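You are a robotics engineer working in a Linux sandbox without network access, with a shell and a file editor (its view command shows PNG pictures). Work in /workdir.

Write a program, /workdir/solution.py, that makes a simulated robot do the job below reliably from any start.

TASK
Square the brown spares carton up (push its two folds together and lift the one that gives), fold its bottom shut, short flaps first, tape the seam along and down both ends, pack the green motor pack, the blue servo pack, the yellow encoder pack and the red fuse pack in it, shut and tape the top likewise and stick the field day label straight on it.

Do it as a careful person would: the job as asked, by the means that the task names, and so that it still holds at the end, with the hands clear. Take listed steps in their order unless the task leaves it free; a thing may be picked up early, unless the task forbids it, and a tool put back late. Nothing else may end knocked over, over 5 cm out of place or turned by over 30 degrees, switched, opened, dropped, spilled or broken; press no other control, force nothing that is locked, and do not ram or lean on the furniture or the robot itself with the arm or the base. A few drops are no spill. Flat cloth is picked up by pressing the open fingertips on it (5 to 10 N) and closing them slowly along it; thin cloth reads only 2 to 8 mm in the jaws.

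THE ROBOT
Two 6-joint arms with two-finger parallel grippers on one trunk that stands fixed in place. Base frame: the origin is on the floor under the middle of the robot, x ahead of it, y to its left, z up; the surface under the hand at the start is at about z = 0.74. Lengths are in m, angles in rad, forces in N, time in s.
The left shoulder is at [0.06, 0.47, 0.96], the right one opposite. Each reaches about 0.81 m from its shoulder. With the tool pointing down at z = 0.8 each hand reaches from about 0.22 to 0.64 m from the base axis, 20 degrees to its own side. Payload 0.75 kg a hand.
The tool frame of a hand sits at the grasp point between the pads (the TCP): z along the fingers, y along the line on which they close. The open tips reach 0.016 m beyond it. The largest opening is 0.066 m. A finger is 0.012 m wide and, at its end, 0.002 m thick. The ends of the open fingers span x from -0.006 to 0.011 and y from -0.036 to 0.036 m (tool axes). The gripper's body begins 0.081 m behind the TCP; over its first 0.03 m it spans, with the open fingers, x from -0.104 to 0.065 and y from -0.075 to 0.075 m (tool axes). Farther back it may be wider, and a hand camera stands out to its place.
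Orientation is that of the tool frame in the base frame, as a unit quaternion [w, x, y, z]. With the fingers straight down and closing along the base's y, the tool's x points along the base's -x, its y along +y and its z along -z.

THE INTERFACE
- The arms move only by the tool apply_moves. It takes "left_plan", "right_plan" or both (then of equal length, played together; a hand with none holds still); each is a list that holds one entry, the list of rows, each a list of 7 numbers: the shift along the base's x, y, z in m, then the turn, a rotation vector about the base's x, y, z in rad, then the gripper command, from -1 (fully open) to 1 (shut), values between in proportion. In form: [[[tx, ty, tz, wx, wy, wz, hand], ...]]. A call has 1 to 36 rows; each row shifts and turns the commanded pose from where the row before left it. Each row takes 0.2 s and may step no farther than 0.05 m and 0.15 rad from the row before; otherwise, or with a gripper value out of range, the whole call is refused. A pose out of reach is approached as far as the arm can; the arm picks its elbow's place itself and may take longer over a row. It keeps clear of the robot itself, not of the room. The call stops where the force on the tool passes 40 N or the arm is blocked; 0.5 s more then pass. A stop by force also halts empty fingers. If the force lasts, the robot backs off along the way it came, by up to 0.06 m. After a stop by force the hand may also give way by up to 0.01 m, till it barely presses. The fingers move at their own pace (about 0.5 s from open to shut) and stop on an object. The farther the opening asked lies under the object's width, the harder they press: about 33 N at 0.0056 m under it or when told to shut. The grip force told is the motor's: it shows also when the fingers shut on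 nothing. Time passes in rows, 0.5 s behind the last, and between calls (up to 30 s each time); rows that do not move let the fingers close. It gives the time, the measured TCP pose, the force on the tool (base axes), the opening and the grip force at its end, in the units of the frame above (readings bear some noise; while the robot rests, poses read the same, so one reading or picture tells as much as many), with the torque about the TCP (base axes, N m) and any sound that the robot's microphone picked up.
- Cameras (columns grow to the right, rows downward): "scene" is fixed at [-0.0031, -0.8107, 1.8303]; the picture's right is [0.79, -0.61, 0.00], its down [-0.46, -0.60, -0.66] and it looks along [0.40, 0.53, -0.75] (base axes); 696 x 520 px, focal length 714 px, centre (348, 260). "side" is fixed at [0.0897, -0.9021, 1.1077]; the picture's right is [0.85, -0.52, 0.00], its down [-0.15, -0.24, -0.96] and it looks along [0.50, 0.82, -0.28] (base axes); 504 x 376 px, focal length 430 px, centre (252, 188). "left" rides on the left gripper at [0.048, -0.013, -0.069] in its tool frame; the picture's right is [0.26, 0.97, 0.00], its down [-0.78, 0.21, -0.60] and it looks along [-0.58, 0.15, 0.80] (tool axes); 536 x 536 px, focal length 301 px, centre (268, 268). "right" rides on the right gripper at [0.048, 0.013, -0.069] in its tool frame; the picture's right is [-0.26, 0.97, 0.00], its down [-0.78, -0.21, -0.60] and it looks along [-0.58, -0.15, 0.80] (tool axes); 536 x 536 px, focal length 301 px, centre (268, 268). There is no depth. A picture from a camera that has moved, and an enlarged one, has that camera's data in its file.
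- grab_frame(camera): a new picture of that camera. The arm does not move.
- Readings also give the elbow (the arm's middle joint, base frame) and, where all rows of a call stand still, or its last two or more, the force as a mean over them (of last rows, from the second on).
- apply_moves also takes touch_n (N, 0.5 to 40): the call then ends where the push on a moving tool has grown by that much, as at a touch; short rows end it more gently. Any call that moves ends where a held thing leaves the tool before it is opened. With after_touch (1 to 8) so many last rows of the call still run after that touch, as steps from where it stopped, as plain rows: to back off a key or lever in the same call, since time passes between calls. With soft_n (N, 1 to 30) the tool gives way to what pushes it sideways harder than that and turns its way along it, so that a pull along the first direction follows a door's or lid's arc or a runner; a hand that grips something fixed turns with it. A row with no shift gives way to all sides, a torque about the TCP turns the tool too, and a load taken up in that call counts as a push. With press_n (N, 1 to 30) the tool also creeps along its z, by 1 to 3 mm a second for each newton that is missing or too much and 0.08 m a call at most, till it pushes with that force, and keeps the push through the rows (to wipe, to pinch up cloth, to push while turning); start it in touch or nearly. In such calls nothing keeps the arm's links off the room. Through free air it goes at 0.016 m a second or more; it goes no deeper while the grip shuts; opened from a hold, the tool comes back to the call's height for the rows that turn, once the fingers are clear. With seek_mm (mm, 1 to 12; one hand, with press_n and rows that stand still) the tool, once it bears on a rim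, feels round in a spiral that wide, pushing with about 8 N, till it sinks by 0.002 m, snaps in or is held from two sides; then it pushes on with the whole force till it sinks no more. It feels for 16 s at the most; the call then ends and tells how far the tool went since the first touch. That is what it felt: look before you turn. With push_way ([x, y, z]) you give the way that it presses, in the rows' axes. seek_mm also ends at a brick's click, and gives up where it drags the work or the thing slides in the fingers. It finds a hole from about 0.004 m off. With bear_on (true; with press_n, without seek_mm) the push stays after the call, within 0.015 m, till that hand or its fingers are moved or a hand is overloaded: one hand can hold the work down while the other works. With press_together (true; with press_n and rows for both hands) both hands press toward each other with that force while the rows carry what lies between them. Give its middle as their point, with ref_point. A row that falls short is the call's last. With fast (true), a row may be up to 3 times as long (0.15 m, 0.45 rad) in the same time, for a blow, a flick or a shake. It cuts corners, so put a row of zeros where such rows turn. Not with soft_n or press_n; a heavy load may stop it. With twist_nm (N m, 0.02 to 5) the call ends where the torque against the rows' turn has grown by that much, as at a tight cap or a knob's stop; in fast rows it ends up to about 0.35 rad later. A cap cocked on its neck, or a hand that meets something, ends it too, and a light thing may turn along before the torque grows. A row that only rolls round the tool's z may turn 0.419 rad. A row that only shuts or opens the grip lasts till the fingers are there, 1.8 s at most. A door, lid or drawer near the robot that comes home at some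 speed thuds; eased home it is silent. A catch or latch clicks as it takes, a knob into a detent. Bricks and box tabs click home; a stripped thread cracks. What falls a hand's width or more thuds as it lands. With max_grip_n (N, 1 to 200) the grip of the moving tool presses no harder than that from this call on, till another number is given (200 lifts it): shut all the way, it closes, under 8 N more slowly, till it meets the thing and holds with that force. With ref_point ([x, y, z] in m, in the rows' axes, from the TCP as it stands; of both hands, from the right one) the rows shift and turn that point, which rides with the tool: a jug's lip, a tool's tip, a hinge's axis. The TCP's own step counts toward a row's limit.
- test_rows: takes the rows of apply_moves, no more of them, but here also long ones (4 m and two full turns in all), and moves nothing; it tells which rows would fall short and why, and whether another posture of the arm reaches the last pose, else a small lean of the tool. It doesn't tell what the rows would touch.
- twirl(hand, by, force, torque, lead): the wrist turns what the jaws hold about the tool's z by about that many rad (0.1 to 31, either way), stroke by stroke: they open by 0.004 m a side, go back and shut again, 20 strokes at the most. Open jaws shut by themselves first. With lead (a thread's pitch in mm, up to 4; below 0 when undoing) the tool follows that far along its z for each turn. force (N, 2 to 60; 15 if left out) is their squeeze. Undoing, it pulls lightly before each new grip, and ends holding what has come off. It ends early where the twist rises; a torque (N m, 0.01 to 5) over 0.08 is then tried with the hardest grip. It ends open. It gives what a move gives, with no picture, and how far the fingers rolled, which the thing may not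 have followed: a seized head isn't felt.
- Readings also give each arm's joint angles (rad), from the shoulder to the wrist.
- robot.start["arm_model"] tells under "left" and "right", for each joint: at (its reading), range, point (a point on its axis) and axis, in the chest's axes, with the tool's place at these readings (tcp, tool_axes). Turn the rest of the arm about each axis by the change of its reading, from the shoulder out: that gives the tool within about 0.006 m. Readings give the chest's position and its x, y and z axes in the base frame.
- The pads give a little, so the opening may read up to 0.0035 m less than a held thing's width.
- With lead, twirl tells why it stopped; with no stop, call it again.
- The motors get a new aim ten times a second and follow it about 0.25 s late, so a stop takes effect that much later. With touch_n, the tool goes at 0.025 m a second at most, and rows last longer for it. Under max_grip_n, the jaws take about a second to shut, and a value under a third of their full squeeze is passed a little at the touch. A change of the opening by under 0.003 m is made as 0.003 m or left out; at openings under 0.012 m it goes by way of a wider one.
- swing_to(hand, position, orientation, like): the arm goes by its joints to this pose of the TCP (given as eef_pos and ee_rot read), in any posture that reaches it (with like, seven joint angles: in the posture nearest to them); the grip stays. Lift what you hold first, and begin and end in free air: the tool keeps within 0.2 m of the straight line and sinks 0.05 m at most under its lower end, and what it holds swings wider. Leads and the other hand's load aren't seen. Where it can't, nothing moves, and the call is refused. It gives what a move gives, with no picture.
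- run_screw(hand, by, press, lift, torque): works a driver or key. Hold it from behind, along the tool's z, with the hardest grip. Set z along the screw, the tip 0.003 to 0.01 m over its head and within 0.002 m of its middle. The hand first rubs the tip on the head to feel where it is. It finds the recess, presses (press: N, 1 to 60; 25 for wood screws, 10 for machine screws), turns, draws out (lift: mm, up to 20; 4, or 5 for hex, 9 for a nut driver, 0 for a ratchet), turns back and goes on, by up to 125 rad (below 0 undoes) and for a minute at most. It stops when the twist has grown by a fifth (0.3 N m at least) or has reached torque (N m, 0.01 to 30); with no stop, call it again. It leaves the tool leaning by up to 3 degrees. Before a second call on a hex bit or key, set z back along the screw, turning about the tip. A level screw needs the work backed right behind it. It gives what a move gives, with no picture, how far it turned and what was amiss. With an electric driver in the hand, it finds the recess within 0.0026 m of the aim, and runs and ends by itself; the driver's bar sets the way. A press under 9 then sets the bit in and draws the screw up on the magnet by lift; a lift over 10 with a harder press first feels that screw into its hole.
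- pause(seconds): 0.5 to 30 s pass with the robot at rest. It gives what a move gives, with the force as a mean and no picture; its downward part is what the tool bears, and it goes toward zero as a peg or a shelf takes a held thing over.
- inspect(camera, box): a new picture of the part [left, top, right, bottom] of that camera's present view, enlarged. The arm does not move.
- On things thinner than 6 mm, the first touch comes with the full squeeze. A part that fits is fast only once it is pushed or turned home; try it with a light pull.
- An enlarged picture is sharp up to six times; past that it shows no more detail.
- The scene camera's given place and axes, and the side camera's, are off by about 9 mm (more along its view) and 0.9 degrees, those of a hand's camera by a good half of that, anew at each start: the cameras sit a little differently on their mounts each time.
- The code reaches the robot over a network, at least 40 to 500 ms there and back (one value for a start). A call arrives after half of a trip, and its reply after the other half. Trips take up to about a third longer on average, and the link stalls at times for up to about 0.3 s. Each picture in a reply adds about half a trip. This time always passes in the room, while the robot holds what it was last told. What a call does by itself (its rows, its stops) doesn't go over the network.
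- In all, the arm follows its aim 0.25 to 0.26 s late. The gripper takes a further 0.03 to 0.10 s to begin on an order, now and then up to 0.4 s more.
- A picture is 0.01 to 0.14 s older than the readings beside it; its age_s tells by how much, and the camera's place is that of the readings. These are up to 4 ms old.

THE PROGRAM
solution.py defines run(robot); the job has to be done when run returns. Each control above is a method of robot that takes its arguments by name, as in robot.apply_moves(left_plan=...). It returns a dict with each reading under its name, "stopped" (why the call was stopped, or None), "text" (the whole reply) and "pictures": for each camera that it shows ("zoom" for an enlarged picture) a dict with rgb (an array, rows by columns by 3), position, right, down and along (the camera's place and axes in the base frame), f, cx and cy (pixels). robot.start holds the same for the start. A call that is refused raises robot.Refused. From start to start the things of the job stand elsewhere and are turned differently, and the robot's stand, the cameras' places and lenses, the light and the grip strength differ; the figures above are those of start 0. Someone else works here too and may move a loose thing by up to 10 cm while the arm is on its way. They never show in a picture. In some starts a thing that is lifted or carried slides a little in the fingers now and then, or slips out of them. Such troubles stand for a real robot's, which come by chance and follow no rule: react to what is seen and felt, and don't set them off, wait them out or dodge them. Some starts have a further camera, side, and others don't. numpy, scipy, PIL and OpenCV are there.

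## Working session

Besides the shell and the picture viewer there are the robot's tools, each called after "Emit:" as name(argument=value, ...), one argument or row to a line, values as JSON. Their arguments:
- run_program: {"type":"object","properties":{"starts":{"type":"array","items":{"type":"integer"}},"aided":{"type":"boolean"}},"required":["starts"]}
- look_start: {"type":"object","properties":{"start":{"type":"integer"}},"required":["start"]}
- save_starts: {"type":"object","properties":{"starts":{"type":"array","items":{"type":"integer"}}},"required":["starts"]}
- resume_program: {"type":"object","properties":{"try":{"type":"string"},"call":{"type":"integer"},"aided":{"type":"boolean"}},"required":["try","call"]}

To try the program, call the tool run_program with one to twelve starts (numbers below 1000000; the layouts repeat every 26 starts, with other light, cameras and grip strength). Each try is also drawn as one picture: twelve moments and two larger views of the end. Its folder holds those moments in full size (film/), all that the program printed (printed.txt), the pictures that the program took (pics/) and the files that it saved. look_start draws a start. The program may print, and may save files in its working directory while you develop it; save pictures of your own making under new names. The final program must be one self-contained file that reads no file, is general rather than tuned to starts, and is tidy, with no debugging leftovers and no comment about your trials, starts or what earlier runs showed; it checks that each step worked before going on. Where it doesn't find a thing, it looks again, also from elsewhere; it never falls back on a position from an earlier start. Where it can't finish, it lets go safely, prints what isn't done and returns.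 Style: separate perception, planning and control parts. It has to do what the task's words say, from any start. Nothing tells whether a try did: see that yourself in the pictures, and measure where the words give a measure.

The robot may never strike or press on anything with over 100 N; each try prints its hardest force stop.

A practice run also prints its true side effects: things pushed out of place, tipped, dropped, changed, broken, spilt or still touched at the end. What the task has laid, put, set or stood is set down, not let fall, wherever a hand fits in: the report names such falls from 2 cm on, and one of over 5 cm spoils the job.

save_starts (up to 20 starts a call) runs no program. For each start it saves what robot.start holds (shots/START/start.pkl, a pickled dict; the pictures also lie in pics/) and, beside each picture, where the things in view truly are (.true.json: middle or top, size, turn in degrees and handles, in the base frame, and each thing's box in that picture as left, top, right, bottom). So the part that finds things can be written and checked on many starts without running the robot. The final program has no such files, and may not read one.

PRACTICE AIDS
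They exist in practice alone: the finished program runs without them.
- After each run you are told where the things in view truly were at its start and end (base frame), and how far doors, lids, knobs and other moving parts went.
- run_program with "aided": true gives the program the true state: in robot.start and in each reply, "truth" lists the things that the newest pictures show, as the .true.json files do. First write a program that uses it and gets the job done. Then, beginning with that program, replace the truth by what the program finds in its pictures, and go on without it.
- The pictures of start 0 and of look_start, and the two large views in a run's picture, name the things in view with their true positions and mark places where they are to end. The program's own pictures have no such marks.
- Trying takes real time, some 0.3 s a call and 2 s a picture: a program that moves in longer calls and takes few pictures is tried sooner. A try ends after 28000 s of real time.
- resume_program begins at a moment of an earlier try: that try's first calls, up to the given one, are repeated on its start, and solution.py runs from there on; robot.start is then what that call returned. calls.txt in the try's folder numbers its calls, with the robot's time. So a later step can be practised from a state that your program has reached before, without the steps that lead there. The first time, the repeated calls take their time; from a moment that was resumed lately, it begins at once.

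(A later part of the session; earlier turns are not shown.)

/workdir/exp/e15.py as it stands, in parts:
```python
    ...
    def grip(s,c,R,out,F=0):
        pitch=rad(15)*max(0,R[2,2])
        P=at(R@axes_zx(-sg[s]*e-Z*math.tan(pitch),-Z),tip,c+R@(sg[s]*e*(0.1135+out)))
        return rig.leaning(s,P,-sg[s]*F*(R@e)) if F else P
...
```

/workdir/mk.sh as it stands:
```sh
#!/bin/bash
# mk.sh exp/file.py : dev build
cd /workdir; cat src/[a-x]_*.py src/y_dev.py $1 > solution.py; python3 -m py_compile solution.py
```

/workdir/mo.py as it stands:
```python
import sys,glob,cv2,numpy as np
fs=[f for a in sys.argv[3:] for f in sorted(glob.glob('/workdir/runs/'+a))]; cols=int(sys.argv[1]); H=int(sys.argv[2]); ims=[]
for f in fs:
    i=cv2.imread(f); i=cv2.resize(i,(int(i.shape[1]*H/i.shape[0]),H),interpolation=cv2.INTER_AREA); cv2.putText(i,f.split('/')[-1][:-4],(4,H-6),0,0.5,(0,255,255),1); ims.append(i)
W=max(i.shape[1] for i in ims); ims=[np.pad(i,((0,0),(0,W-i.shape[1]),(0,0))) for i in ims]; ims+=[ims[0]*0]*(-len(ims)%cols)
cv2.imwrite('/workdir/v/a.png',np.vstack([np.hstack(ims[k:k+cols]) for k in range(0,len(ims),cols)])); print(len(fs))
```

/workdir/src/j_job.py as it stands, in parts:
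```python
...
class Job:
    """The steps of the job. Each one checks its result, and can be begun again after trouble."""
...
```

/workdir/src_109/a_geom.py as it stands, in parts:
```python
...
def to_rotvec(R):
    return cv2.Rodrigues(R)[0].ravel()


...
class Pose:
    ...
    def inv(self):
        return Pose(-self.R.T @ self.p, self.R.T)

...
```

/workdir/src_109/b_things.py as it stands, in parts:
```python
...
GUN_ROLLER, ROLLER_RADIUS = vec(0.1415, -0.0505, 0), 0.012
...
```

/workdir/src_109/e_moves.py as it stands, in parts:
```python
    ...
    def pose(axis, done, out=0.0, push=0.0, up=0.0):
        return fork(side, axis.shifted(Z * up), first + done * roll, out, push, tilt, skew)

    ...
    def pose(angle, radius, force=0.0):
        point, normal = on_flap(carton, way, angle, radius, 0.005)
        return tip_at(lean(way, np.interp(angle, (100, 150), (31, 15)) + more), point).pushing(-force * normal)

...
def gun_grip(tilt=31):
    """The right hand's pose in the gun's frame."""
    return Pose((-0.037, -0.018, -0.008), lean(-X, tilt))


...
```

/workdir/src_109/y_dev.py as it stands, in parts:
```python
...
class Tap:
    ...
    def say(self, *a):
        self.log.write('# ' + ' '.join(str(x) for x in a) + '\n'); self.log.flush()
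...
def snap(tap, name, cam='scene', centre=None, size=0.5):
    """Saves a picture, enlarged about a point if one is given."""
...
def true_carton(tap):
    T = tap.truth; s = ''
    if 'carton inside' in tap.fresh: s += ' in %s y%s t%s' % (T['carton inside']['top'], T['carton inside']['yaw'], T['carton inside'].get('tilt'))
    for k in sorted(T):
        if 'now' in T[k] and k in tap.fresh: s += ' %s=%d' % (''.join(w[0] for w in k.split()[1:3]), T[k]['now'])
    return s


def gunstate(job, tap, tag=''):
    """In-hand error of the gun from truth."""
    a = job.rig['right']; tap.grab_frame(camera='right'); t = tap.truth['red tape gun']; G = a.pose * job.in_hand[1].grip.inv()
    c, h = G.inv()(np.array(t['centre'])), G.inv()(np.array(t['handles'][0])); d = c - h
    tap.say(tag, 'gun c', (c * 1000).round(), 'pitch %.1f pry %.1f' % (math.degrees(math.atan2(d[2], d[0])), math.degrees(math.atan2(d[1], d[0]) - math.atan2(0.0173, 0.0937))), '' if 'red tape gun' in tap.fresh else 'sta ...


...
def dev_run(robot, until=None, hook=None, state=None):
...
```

View /workdir/v/a.png

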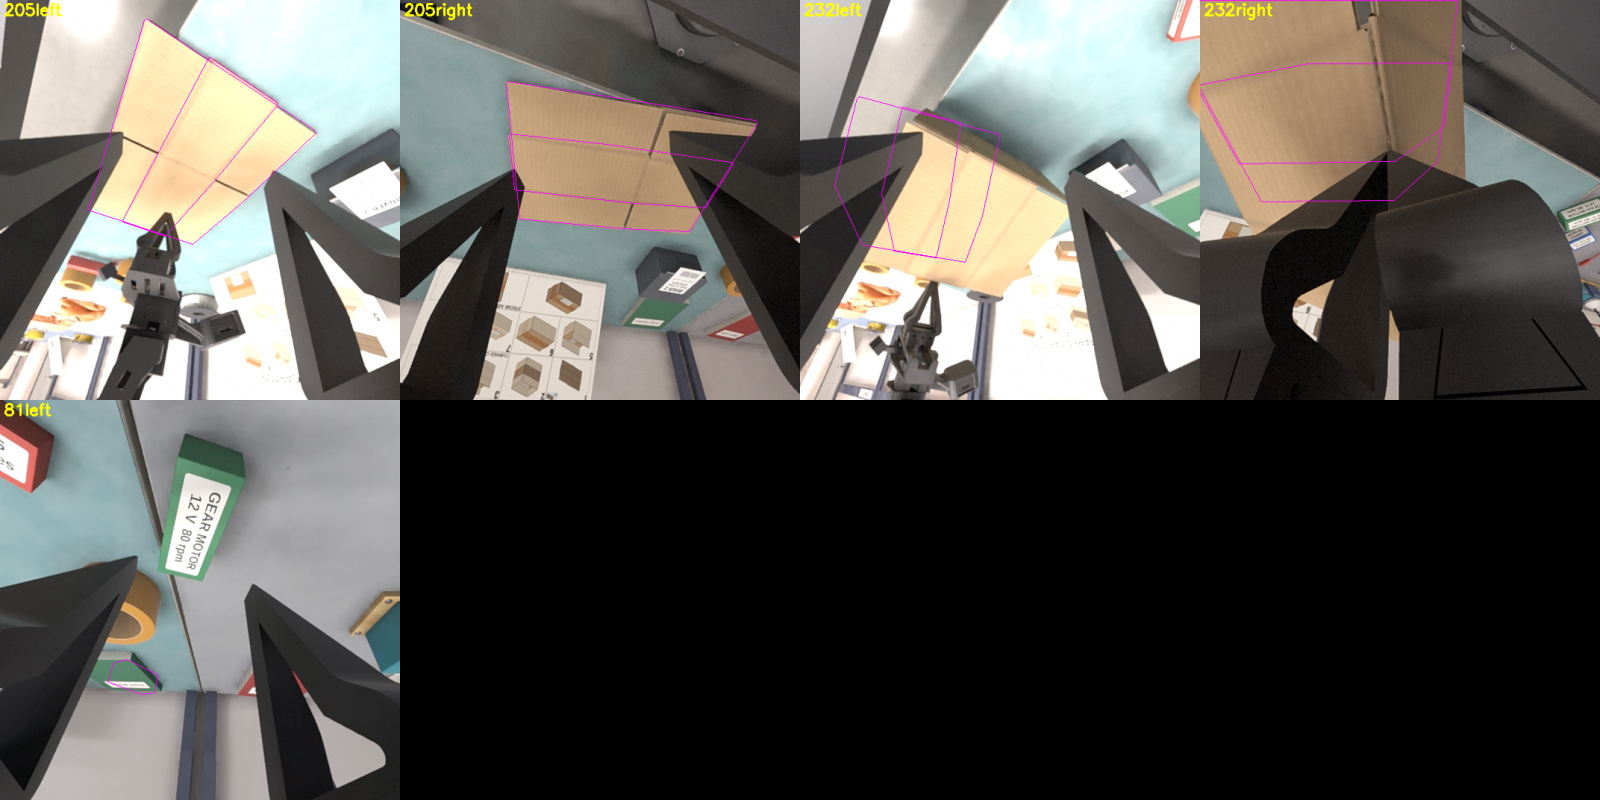

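```bash
cd /workdir; cat > exp/g55.py <<'E'
def hook(job,tap):
    f=Job.roll
    def g(self,run,*a,**k):
        f(self,run,*a,**k); gunstate(self,tap,run)
        if run in ('meet near end','run','round','meet far end','cut','cut deepest'):
            snap(tap,run.replace(' ','_'),'side' if 'side' in tap.cams else 'scene',self.rig['right'].pose(self.in_hand[1].grip.inv()(GUN_ROLLER)),0.4)
            tap.say(true_carton(tap), 'grip force', tap.last['right_finger_force'], 'grip', self.in_hand[1].grip.p, np.degrees(to_rotvec(self.in_hand[1].grip.R@gun_grip().R.T)))
        if run=='leave': raise SystemExit
    Job.roll=g
def run(robot):
    try: dev_run(robot, hook=hook, state='109_start55:384')
    except SystemExit: pass
E
./mk.sh exp/g55.py; grep "^#" runs/109_start59/log.txt | tail -22 | cut -c1-200;  grep "^#" runs/109_start54/log.txt | tail -22 | cut -c1-200; ls runs/109_start54/state_14* runs/109_start59/state_08*; grep -o "right_finger_force[^,]*" runs/109_start5[345]/calls.txt | head -3
```

```text
# met carton(0.396 -0.139 38.2) inv [90. 90. 70. 70.] [ 6.5 -2.4 -4.2]
# met carton(0.399 -0.143 38.2) inv [90. 90. 70. 70.] [-3.6 11.4 -5.5]
# find_carton  carton(0.397 -0.140 38.6) inv [90. 90. 90. 90.] 0.1s TRUE in [0.396, -0.145, 0.911] y-52.0 tNone bb=90 bw=87 fb=90 ft=1 lb=93 lt=0 lw=92 rb=93 rw=92
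# STEP 6 turning it over 345
# find_carton  carton(0.405 -0.138 38.2) up [0. 0. 0. 0.] 0.1s TRUE in [0.406, -0.142, 0.748] y-53.0 tNone bb=90 bt=1 bw=87 ft=1 lb=90 lt=0 lw=92 rt=0 rw=92
# STEP 7 opening its top wide 371
# find_carton  carton(0.404 -0.137 38.2) up [0. 0. 0. 0.] 0.1s TRUE in [0.406, -0.142, 0.748] y-53.0 tNone bb=90 bt=1 bw=87 ft=1 lb=90 lt=0 lw=92 rt=0 rw=92
# find_carton  carton(0.398 -0.144 36.9) up [  0.   0. -52. -46.] 0.3s TRUE in [0.399, -0.146, 0.748] y-53.0 tNone bb=90 bt=-46 bw=87 ft=-53 lb=90 lt=0 lw=92 rt=0 rw=92
# STEP 8 packing the green pack 399
# find_pack green block(0.362 0.258 -35.1) h0.040 0.2s 
# find_pack green block(0.364 0.256 145.3) h0.040 0.2s 
# find_pack green block(0.364 0.256 145.3) h0.040 0.2s 
# find_pack green block(0.365 0.253 145.3) h0.040 0.2s 
# find_pack green block(0.365 0.252 -35.1) h0.040 0.2s 
# find_pack green block(0.365 0.252 -35.6) h0.040 0.2s 
# find_pack green block(0.365 0.251 144.8) h0.040 0.2s 
# TROUBLE stopped in row 3 (left hand): the held thing left the tool; the commanded pose is now the measured one
# find_carton  carton(0.399 -0.141 36.7) up [  0.   0. -52. -46.] 0.1s TRUE in [0.399, -0.146, 0.748] y-53.0 tNone bb=90 bt=-46 bw=87 ft=-53 lt=0 lw=92 rt=0 rw=92
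# levels (array([0.747]),)
# find_pack green block(0.355 0.245 -39.8) h0.040 0.2s 
# find_pack green None 0.4s 
# TROUBLE the green pack is not to be seen
# met carton(0.410 -0.144 39.0) up [90. 90. 70. 70.] [-3.4 11.  -5.8]
# find_carton  carton(0.405 -0.138 39.0) up [90. 90. 90. 90.] 0.1s TRUE in [0.404, -0.139, 0.748] y-51.0 tNone bb=90 bt=90 bw=87 ft=90 lb=89 lt=94 lw=92 rt=93 rw=92
# STEP 14 sticking the label on 812
# find_feeder  (0.609 0.053 35.2) 0.2s 
# TROUBLE stopped in row 3 (right hand): the arm was blocked (hand on something outside); the commanded pose is now the measured one
# find_carton  carton(0.404 -0.141 39.6) up [90. 90. 90. 90.] 0.1s TRUE in [0.403, -0.141, 0.748] y-51.0 tNone bt=90 bw=87 fb=90 ft=90 lb=89 lt=94 lw=92 rt=93 rw=92
# find_label  None 0.0s 
# find_feeder  (0.610 0.051 34.9) 0.2s 
# TROUBLE stopped in row 9 (right hand): the arm was blocked (hand on something outside); the commanded pose is now the measured one
# find_carton  carton(0.374 -0.100 31.3) up [90. 90. 90. 90.] 0.1s TRUE in [0.372, -0.101, 0.748] y-58.0 tNone bt=90 bw=87 fb=90 ft=90 lb=89 lt=93 lw=92 rt=93 rw=92
# find_label  None 0.0s 
# find_feeder  (0.609 0.052 33.9) 0.1s 
# TROUBLE stopped in row 4 (right hand): the arm was blocked (hand on something outside); the commanded pose is now the measured one
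# find_carton  carton(0.386 -0.097 30.1) up [90. 90. 90. 90.] 0.1s TRUE in [0.384, -0.098, 0.748] y-60.0 tNone bb=90 bt=90 bw=87 ft=90 lb=89 lt=93 lw=92 rt=93 rw=92
# find_label  None 0.0s 
# find_feeder  (0.609 0.053 34.5) 0.1s 
# find_carton  carton(0.385 0.179 -0.6) up [90. 90. 90. 90.] 0.1s TRUE in [0.383, 0.177, 0.748] y-90.0 tNone bb=89 bt=90 bw=87 ft=90 lb=89 lt=93 lw=92 rt=93 rw=92
# find_feeder  (0.605 0.051 -145.4) 0.1s 
# find_carton  carton(0.386 0.178 -0.6) up [90. 90. 90. 90.] 0.1s TRUE in [0.383, 0.177, 0.748] y-90.0 tNone bb=89 bt=90 bw=87 ft=90 lt=93 lw=92 rb=89 rt=93 rw=92
# find_label  None 0.0s 
# find_feeder  (0.610 0.053 35.1) 0.2s 
# find_feeder  (0.604 0.052 -144.9) 0.2s 
runs/109_start54/state_14_812.pkl
runs/109_start54/state_14_814.pkl
runs/109_start54/state_14_843.pkl
runs/109_start54/state_14_870.pkl
runs/109_start54/state_14_895.pkl
runs/109_start54/state_14_922.pkl
runs/109_start54/state_14_934.pkl
runs/109_start59/state_08_399.pkl
runs/109_start59/state_08_419.pkl
runs/109_start59/state_08_440.pkl
runs/109_start59/state_08_460.pkl
runs/109_start59/state_08_475.pkl
```

```bash
cd /workdir; grep -n "def find_feeder" -A34 src/d_see.py; grep -n "class Feeder" -A22 src/b_things.py; sed -n '/^47[5-9] /,$p' runs/109_start59/log.txt | cut -c1-200 | head -50; ls runs/109_start59/f_4[89]* runs/109_start59/f_5*;  ls runs/109_start54/f_9*
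```

```text
352:def find_feeder(sights):
353-    """The feeder with its label; its dark top shows beyond the label's stuck end."""
354-    level = TABLE + FEEDER_HEIGHT
355-    found = []
356-    for place in likely_places(sights, "white", LABEL, FEEDER_HEIGHT, 5):
357-        (x, y, yaw), quality = fit_shape(sights, "white", lambda v: [standing_on(level, LABEL, *v).corners()], place,
358-                                         (0.004, 0.004, 0.08))
359-        for frame in (flat_pose(x, y, level, yaw + k) for k in (0, math.pi)):
360-            beyond = grid(frame * Pose((0.068, 0, 0)), 0.012, 0.025, 0.004)
361-            dark = seen_from_above(sights, beyond, lambda s: ramp(0.7 - s.light, 0.2))[0].mean()
362-            if quality > 0.45 and dark > 0.6:
363-                found.append((quality + dark, Feeder(frame)))
364-    return max(found, key=lambda fit: fit[0])[1] if found else None
365-
366-
367-def find_label(sights, place):
368-    """The frame of the label on the carton, near its place."""
369-    def frame(v):
370-        return place * flat_pose(*v[:2], 0, v[2])
371-
372-    values, quality = fit_shape(sights, "white", lambda v: [Block(frame(v), LABEL).corners()], (0, 0, 0), (0.012, 0.012, 0.1))
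373-    return frame(values) if quality > 0.4 else None
374-
375-
376-def tape_shown(sight, carton, side):
377-    """Whether tape, which is of a fuller colour than the card beside it, covers one half of the seam and its end."""
378-    stations = [(y, 0) for y in (0.01, 0.04, 0.07, 0.1)] + [(END, -0.015), (END, -0.03)]
379-    points = carton.frame([[(x, SIGN[side] * y, carton.top + z) for x in (-0.056, -0.048, -0.006, 0.006, 0.048, 0.056)]
380-                           for y, z in stations])
381-    fullness = sight.view.sample(points, cv2.blur(sight.saturation, (5, 5)))
382-    fullness[sight.view.sample(points, sight.view.clear) == 0] = np.nan
383-    return bool((np.fmin(*fullness[:, 2:4].T) - np.fmin.reduce(fullness[:, [0, 1, 4, 5]], 1) > 0.15).all())
384-
385-
386-def shown_in_place(sights, colour, thing):
181:class Feeder:
182-    def __init__(self, frame):
183-        self.frame = frame  # that of the label which it offers
184-
185-    def blocks(self):
186-        return [Block.spanning(self.frame, (-0.022, 0.096), (-0.045, 0.045), (-FEEDER_HEIGHT, 0)),
187-                Block.spanning(self.frame, (-LABEL[0] / 2, 0), (-LABEL[1] / 2, LABEL[1] / 2), (-0.035, 0))]
188-
189-    def pieces(self):
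190-        return [Block(self.frame, LABEL).corners()]
191-
192-
193-# Each thing has blocks, which cover it, and convex pieces, which show in its colour.
194-COLOURS = {**{name: name for name in PACKS}, "carton": "brown", "gun": "red", "feeder": "white"}
195-TITLES = {**{name: name + " pack" for name in PACKS}, "carton": "carton", "gun": "tape gun", "feeder": "label"}
196-
197-
198-def middle(thing):
199-    return np.concatenate(thing.pieces()).mean(0)
475 apply [('l', 3)] t=723.0 put/lower/reach STOP=stopped in row 3 (left hand): the held thing left the tool; the commanded pose is now the measured one |l p[0.364 0.253 0.81 ] e[0 0 0] f[1 0 1] g34 |
# TROUBLE stopped in row 3 (left hand): the held thing left the tool; the commanded pose is now the measured one
476 apply [('l', 2)] t=724.1 begin/travel/swing |l p[0.357 0.256 0.875] e[ 2 -2  6] f[ 0  0 -3] g34
477 apply [('r', 10)] t=726.9 begin/travel/swing |r p[ 0.412 -0.178  0.993] e[0 0 0] f[-4 -4 -1] g66
478 grab_ {'camera': 'right'} t=726.9 look/sights/view
479 apply [('r', 12)] t=730.2 begin/travel/swing |r p[ 0.364 -0.16   0.992] e[ 0 -1  0] f[-4 -4 -2] g66
480 grab_ {'camera': 'right'} t=730.2 look/sights/view
# find_carton  carton(0.399 -0.141 36.7) up [  0.   0. -52. -46.] 0.1s TRUE in [0.399, -0.146, 0.748] y-53.0 tNone bb=90 bt=-46 bw=87 ft=-53 lt=0 lw=92 rt=0 rw=92
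# levels (array([0.747]),)
# find_pack green block(0.355 0.245 -39.8) h0.040 0.2s 
481 apply [('r', 8)] t=733.0 begin/travel/swing |r p[ 0.323 -0.248  0.969] e[0 1 0] f[3 2 0] g66
482 grab_ {'camera': 'right'} t=733.0 look/sights/view
483 apply [('r', 8)] t=735.6 begin/travel/swing |r p[ 0.389 -0.134  0.968] e[-1  0 -1] f[-4 -4 -2] g66
484 grab_ {'camera': 'right'} t=735.6 look/sights/view
485 apply [('r', 11)] t=738.7 begin/travel/swing |r p[ 0.257 -0.462  0.97 ] e[2 0 0] f[2 0 1] g66
486 grab_ {'camera': 'right'} t=738.7 look/sights/view
487 apply [('r', 8)] t=741.2 begin/travel/swing |r p[ 0.431 -0.331  0.992] e[ 1 -2  0] f[-4 -2 -2] g66
488 grab_ {'camera': 'right'} t=741.2 look/sights/view
489 apply [('r', 11)] t=744.3 begin/travel/swing |r p[ 0.206 -0.605  0.969] e[ 0 -1  0] f[ 1 -1  1] g66
490 grab_ {'camera': 'right'} t=744.3 look/sights/view
491 apply [('r', 7)] t=746.6 begin/travel/swing |r p[ 0.422 -0.5    0.966] e[ 0  1 -3] f[-3  1  0] g66
492 grab_ {'camera': 'right'} t=746.6 look/sights/view
493 grab_ {'camera': 'scene'} t=746.6 sweep/sights/view
# find_pack green None 0.4s 
# TROUBLE the green pack is not to be seen
494 grab_ {'camera': 'scene'} t=746.6 attempt/rec/snap
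495 apply [('l', 12)] t=750.7 rec/recover/withdraw |l p[0.36  0.255 1.039] e[ 5 -2  5] f[ 0  0 -3] g34
496 apply [('r', 6)] t=752.6 rec/recover/withdraw |r p[ 0.421 -0.498  1.034] e[-1  1  0] f[ 1  1 -2] g66
497 swing {'hand': 'left'} t=753.4 take_over/take_over/jump |l p[0.361 0.255 1.041] e[ 5 -2  6] f[0 0 0] g34
498 swing {'hand': 'right'} t=754.3 take_over/take_over/jump |r p[ 0.422 -0.498  1.035] e[0 1 1] f[2 0 0] g66
runs/109_start59/f_480_find_carton.pkl
runs/109_start59/f_480_find_pack.pkl
runs/109_start59/f_493_find_pack.pkl
runs/109_start54/f_919_find_carton.pkl
runs/109_start54/f_922_find_feeder.pkl
runs/109_start54/f_930_find_carton.pkl
runs/109_start54/f_930_find_label.pkl
runs/109_start54/f_932_find_feeder.pkl
runs/109_start54/f_934_find_feeder.pklls: cannot access 'runs/109_start59/f_5*': No such file or directory
```

Emit:
resume_program(
  try="109_start55",
  call=384,
  aided=true,
)

```text
start 55: the program ran to its end; ended at 711 s after 62 calls; force stops 0; side effects: sp gun is still touched; picture: runs/110_start55/film.png
truly, at the start (base frame, m): green motor pack middle [0.454, -0.068, 0.76], turned 173.0 degrees; brown spares carton inside top [0.472, -0.227, 0.818], turned -111.0 degrees; blue servo pack middle [0.48, 0.024, 0.757], turned -17.0 degrees; yellow encoder pack middle [0.357, 0.157, 0.759], turned 136.0 degrees; red fuse pack middle [0.363, 0.006, 0.752], turned -160.0 degrees; field day label middle [0.576, 0.003, 0.815], turned -75.0 degrees; brown spares carton back wall middle [0.46, -0.383, 0.751], turned to 178.0 degrees (shut 90.0, open 0.0); brown spares carton right wall middle [0.447, -0.416, 0.744], turned to 2.0 degrees (shut 90.0, open 0.0); brown spares carton back bottom flap middle [0.377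, -0.351, 0.751], turned to 0.0 degrees (shut 90.0, open 0.0); brown spares carton back top flap middle [0.543, -0.415, 0.751], turned to 0.0 degrees (shut 90.0, open 0.0); brown spares carton right bottom flap middle [0.368, -0.385, 0.744], turned to -0.0 degrees (shut 90.0, open 0.0); brown spares carton right top flap middle [0.527, -0.446, 0.744], turned to -0.0 degrees (shut 90.0, open 0.0); brown spares carton front bottom flap middle [0.431, -0.211, 0.742], turned to 0.0 degrees (shut 90.0, open 0.0); brown spares carton left wall middle [0.526, -0.21, 0.748], turned to 2.0 degrees (shut 90.0, open 0.0); brown spares carton front top flap middle [0.597, -0.275, 0.742], turned to 0.0 degrees (shut 90.0, open 0.0); brown spares carton left bottom flap middle [0.447, -0.18, 0.748], turned to 0.0 degrees (shut 90.0, open 0.0)
truly, at the end (base frame, m): brown spares carton middle [0.322, -0.208, 0.866], turned -56.0 degrees; green motor pack middle [0.369, 0.338, 0.76], turned -24.0 degrees; brown spares carton inside top [0.386, -0.165, 0.911], turned -56.0 degrees; blue servo pack middle [0.468, 0.101, 0.757], turned -42.0 degrees; yellow encoder pack middle [0.407, 0.201, 0.759], turned 142.0 degrees; red fuse pack middle [0.486, 0.281, 0.752], turned 156.0 degrees; field day label middle [0.576, 0.003, 0.815], turned -75.0 degrees; red tape gun middle [0.461, -0.281, 1.124], turned -54.0 degrees; brown spares carton left bottom flap middle [0.345, -0.107, 0.911], turned to 93.8 degrees (shut 90.0, open 0.0); brown spares carton back bottom flap middle [0.421, -0.149, 0.917], turned to 90.4 degrees (shut 90.0, open 0.0); brown spares carton front bottom flap middle [0.353, -0.186, 0.917], turned to 90.4 degrees (shut 90.0, open 0.0); brown spares carton left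 wall middle [0.326, -0.074, 0.866], turned to 87.5 degrees (shut 90.0, open 0.0); brown spares carton back wall middle [0.453, -0.128, 0.866], turned to 92.5 degrees (shut 90.0, open 0.0); brown spares carton right bottom flap middle [0.429, -0.228, 0.911], turned to 93.6 degrees (shut 90.0, open 0.0); brown spares carton left top flap middle [0.326, -0.074, 0.782], turned to 0.0 degrees (shut 90.0, open 0.0); brown spares carton right wall middle [0.449, -0.261, 0.866], turned to 87.5 degrees (shut 90.0, open 0.0)
truly, parts that move: brown spares carton back wall turns from 90 (shut) to 0 (open) degrees: 178 at the start, 45 to 178 on the way, 92.5 at the end; brown spares carton right wall turns from 90 (shut) to 0 (open) degrees: 2 at the start, 2 to 135 on the way, 87.5 at the end; brown spares carton back bottom flap turns from 90 (shut) to 0 (open) degrees: 0 at the start, -33.9 to 90.4 on the way, 90.4 at the end; brown spares carton back top flap turns from 90 (shut) to 0 (open) degrees: 0 at the start, -0.4 to 3 on the way, 0.8 at the end; brown spares carton right bottom flap turns from 90 (shut) to 0 (open) degrees: -0 at the start, -0 to 154.8 on the way, 93.6 at the end; brown spares carton right top flap turns from 90 (shut) to 0 (open) degrees: -0 at the start, -0.1 to -0 on the way, -0 at the end; brown spares carton front bottom flap turns from 90 (shut) to 0 (open) degrees: 0 at the start, -24.7 to 90.4 on the way, 90.4 at the end; brown spares carton left wall turns from 90 (shut) to 0 (open) degrees: 2 at the start, 2 to 135 on the way, 87.5 at the end
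```

```bash
cd /workdir; grep "^#" runs/110_start55/log.txt | cut -c1-220; python3 mo.py 4 340 "110_start55/s_*.png"
```

```text
# STEP 5 taping its bottom 384
# find_held_gun  (0.463 -0.273 -47.9) up0 z[ 0.5 -0.7  0.5] 0.2s 
# meet near end gun c [-2.  8. -6.] pitch 0.1 pry 3.9 
#  in [0.386, -0.165, 0.911] y-57.0 tNone bb=90 bw=92 fb=90 lb=93 lt=0 lw=87 rb=93 rw=87 grip force 19.9 grip [-0.039 -0.017 -0.004] [ 0.    -6.062  0.   ]
# meet near end gun c [-3.  8. -6.] pitch 0.1 pry 6.0 
#  in [0.386, -0.164, 0.911] y-57.0 tNone bb=90 bw=92 fb=90 lb=93 lt=0 lw=87 rb=93 rw=87 grip force 20.3 grip [-0.039 -0.017 -0.004] [ 0.    -6.062  0.   ]
# meet near end gun c [-2.  7. -6.] pitch 0.2 pry 6.9 
#  in [0.386, -0.164, 0.911] y-57.0 tNone bb=90 bw=92 fb=90 lb=93 lt=0 lw=87 rb=93 rw=87 grip force 20.2 grip [-0.039 -0.017 -0.004] [ 0.    -6.062  0.   ]
# climb gun c [-1.  8. -7.] pitch -1.2 pry 5.8 
# run gun c [ 1.  5. -6.] pitch -0.8 pry 6.0 
#  in [0.385, -0.165, 0.911] y-57.0 tNone bb=90 bt=0 bw=92 fb=90 lb=93 lt=0 lw=87 rb=93 grip force 19.9 grip [-0.039 -0.017 -0.004] [ 0.    -6.062  0.   ]
# round gun c [ 4.  1. -5.] pitch 0.5 pry -0.8 
#  in [0.385, -0.165, 0.911] y-57.0 tNone bb=90 bt=0 bw=92 fb=90 lb=93 lt=0 lw=87 rb=93 grip force 19.6 grip [-0.039 -0.017 -0.004] [ 0.    -6.062  0.   ]
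# meet far end gun c [ 4.  0. -4.] pitch 0.4 pry -1.5 
#  in [0.385, -0.165, 0.911] y-57.0 tNone bb=90 bt=0 bw=92 fb=90 lb=93 lt=0 lw=87 rb=93 grip force 19.9 grip [-0.039 -0.017 -0.004] [ 0.    -6.062  0.   ]
# meet far end gun c [ 5. -1. -4.] pitch 1.8 pry -4.8 
#  in [0.385, -0.165, 0.911] y-57.0 tNone bb=90 bt=0 bw=92 fb=90 lb=93 lt=0 lw=87 rb=93 grip force 20.2 grip [-0.039 -0.017 -0.004] [ 0.    -6.062  0.   ]
# meet far end gun c [ 7. -7. -2.] pitch 2.2 pry -10.0 
#  in [0.385, -0.165, 0.911] y-56.0 tNone bb=90 bt=0 bw=92 fb=90 lb=93 lt=0 lw=87 rb=93 grip force 20.1 grip [-0.039 -0.017 -0.004] [ 0.    -6.062  0.   ]
# cut gun c [ 6. -6. -3.] pitch 2.2 pry -11.5 
#  in [0.385, -0.165, 0.911] y-56.0 tNone bb=90 bt=0 bw=92 fb=90 lb=93 lt=0 lw=87 rb=93 grip force 19.9 grip [-0.039 -0.017 -0.004] [ 0.    -6.062  0.   ]
# cut deeper gun c [ 5. -7. -1.] pitch 3.1 pry -12.8 
# cut deepest gun c [ 5. -9. -1.] pitch 4.2 pry -15.2 
#  in [0.385, -0.165, 0.911] y-56.0 tNone bb=90 bt=0 bw=92 fb=90 lb=93 lt=0 lw=87 rb=93 grip force 20.0 grip [-0.039 -0.017 -0.004] [ 0.    -6.062  0.   ]
# draw off gun c [ 6. -5. -1.] pitch 2.7 pry -10.7 
# leave gun c [ 7. -5. -3.] pitch 1.6 pry -10.3 
10
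```

View /workdir/v/a.png

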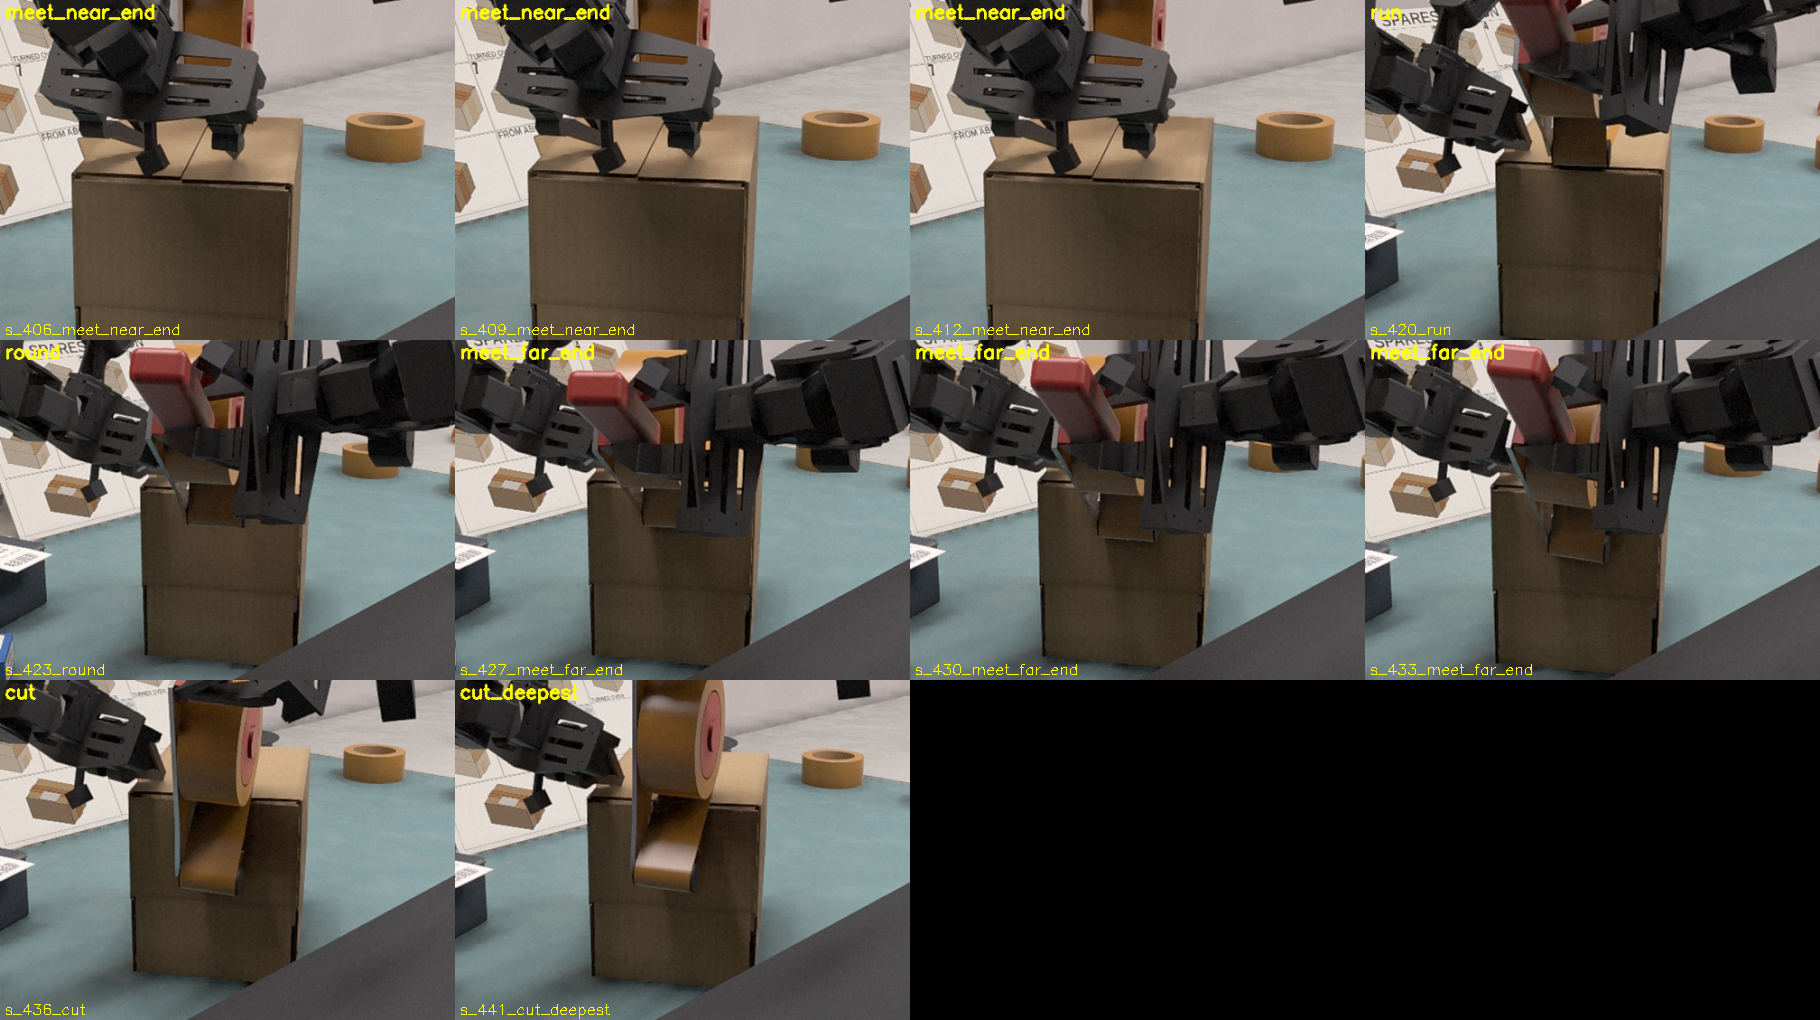

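```bash
cd /workdir; ls runs/110_start55/pics | tail -32 | tr '\n' ' '; python3 - <<'E'
import cv2,numpy as np,glob
d='runs/110_start55/'
a=[cv2.resize(cv2.imread(f),(670,500)) for f in sorted(glob.glob(d+'s_42[37]*')+glob.glob(d+'s_433*'))]
r=sorted(glob.glob(d+'pics/*right.png')); print(r)
b=[cv2.resize((255*(cv2.imread(f)/255.)**0.6).astype(np.uint8),(502,502)) for f in (r[-9],r[-8],r[-6],r[-5])]
cv2.imwrite('v/a.png',np.vstack([np.hstack(a)[:,:2008],np.hstack(b)]))
E
grep -n "class Gun" -B12 -A32 src/b_things.py
```

```text
465_zoom.json 465_zoom.png 467_right.json 467_right.png 468_zoom.json 468_zoom.png 471_right.json 471_right.png 472_zoom.json 472_zoom.png 474_right.json 474_right.png 475_zoom.json 475_zoom.png 477_right.json 477_right.png 478_zoom.json 478_zoom.png 480_right.json 480_right.png 481_zoom.json 481_zoom.png 483_right.json 483_right.png 485_right.json 485_right.png 486_zoom.json 486_zoom.png 488_right.json 488_right.png 491_right.json 491_right.png ['runs/110_start55/pics/449_right.png', 'runs/110_start55/pics/452_right.png', 'runs/110_start55/pics/455_right.png', 'runs/110_start55/pics/458_right.png', 'runs/110_start55/pics/464_right.png', 'runs/110_start55/pics/467_right.png', 'runs/110_start55/pics/471_right.png', 'runs/110_start55/pics/474_right.png', 'runs/110_start55/pics/477_right.png', 'runs/110_start55/pics/480_right.png', 'runs/110_start55/pics/483_right.png', 'runs/110_start55/pics/485_right.png', 'runs/110_start55/pics/488_right.png', 'runs/110_start55/pics/491_right.png']
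144-
145-# The tape gun in its own frame, as it lies: x from the handle to the roller, z up along the roll's axis.
146-GUN_LEVEL = 0.029
147-GUN_WEIGHT, GUN_BALANCE = 4.5, vec(0.025, 0.005, 0)
148-GUN_HUB = vec(0.0345, 0.008, 0)
149-GUN_ROLLER, ROLLER_RADIUS = vec(0.1415, -0.0505, 0), 0.012
150-
151-# How it can rest on the table: as it should, upside down, on its roll, and on its roller.
152-GUN_RESTS = [Pose(Z * height, turn(Y, -rad(pitch)) @ turn(X, rad(roll))) * Pose(-GUN_HUB)
153-             for height, pitch, roll in ((GUN_LEVEL, 0, 0), (GUN_LEVEL, 0, 180), (0.054, 21, -90), (0.057, 7, 90))]
154-
155-
156:class Gun:
157-    def __init__(self, frame):
158-        self.frame = frame
159-        self.handle = Block.spanning(frame, (-0.153, -0.027), (-0.0265, -0.008), (-0.017, 0.017))
160-        self.up = round(frame.R[2, 2])  # 1 as it should lie, 0 on edge, -1 upside down
161-
162-    def roll(self):
163-        """The roll of tape; upside down, the part that the side plate leaves in view."""
164-        points = drum(Pose(), *GUN_HUB[:2], 0.054, -0.024, 0.024)
165-        return self.frame(points[(points[:, 1] > 0.02) | (self.up >= 0)])
166-
167-    def blocks(self):
168-        return [self.handle, Block.spanning(self.frame, (-0.03, 0.088), (-0.046, 0.062), (-0.029, 0.029)),
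169-                Block.spanning(self.frame, (0.08, 0.154), (-0.063, -0.02), (-0.029, 0.029))]
170-
171-    def pieces(self):
172-        """Its red parts."""
173-        return [drum(self.frame, *GUN_HUB[:2], 0.0365, 0.026, 0.027), self.handle.corners()]
174-
175-
176-# The label in its own frame: x runs from its free end to the end that sticks on the feeder.
177-LABEL = (0.093, 0.062, 0.0)
178-FEEDER_HEIGHT = 0.075
179-
180-
181-class Feeder:
182-    def __init__(self, frame):
183-        self.frame = frame  # that of the label which it offers
184-
185-    def blocks(self):
186-        return [Block.spanning(self.frame, (-0.022, 0.096), (-0.045, 0.045), (-FEEDER_HEIGHT, 0)),
187-                Block.spanning(self.frame, (-LABEL[0] / 2, 0), (-LABEL[1] / 2, LABEL[1] / 2), (-0.035, 0))]
188-
```

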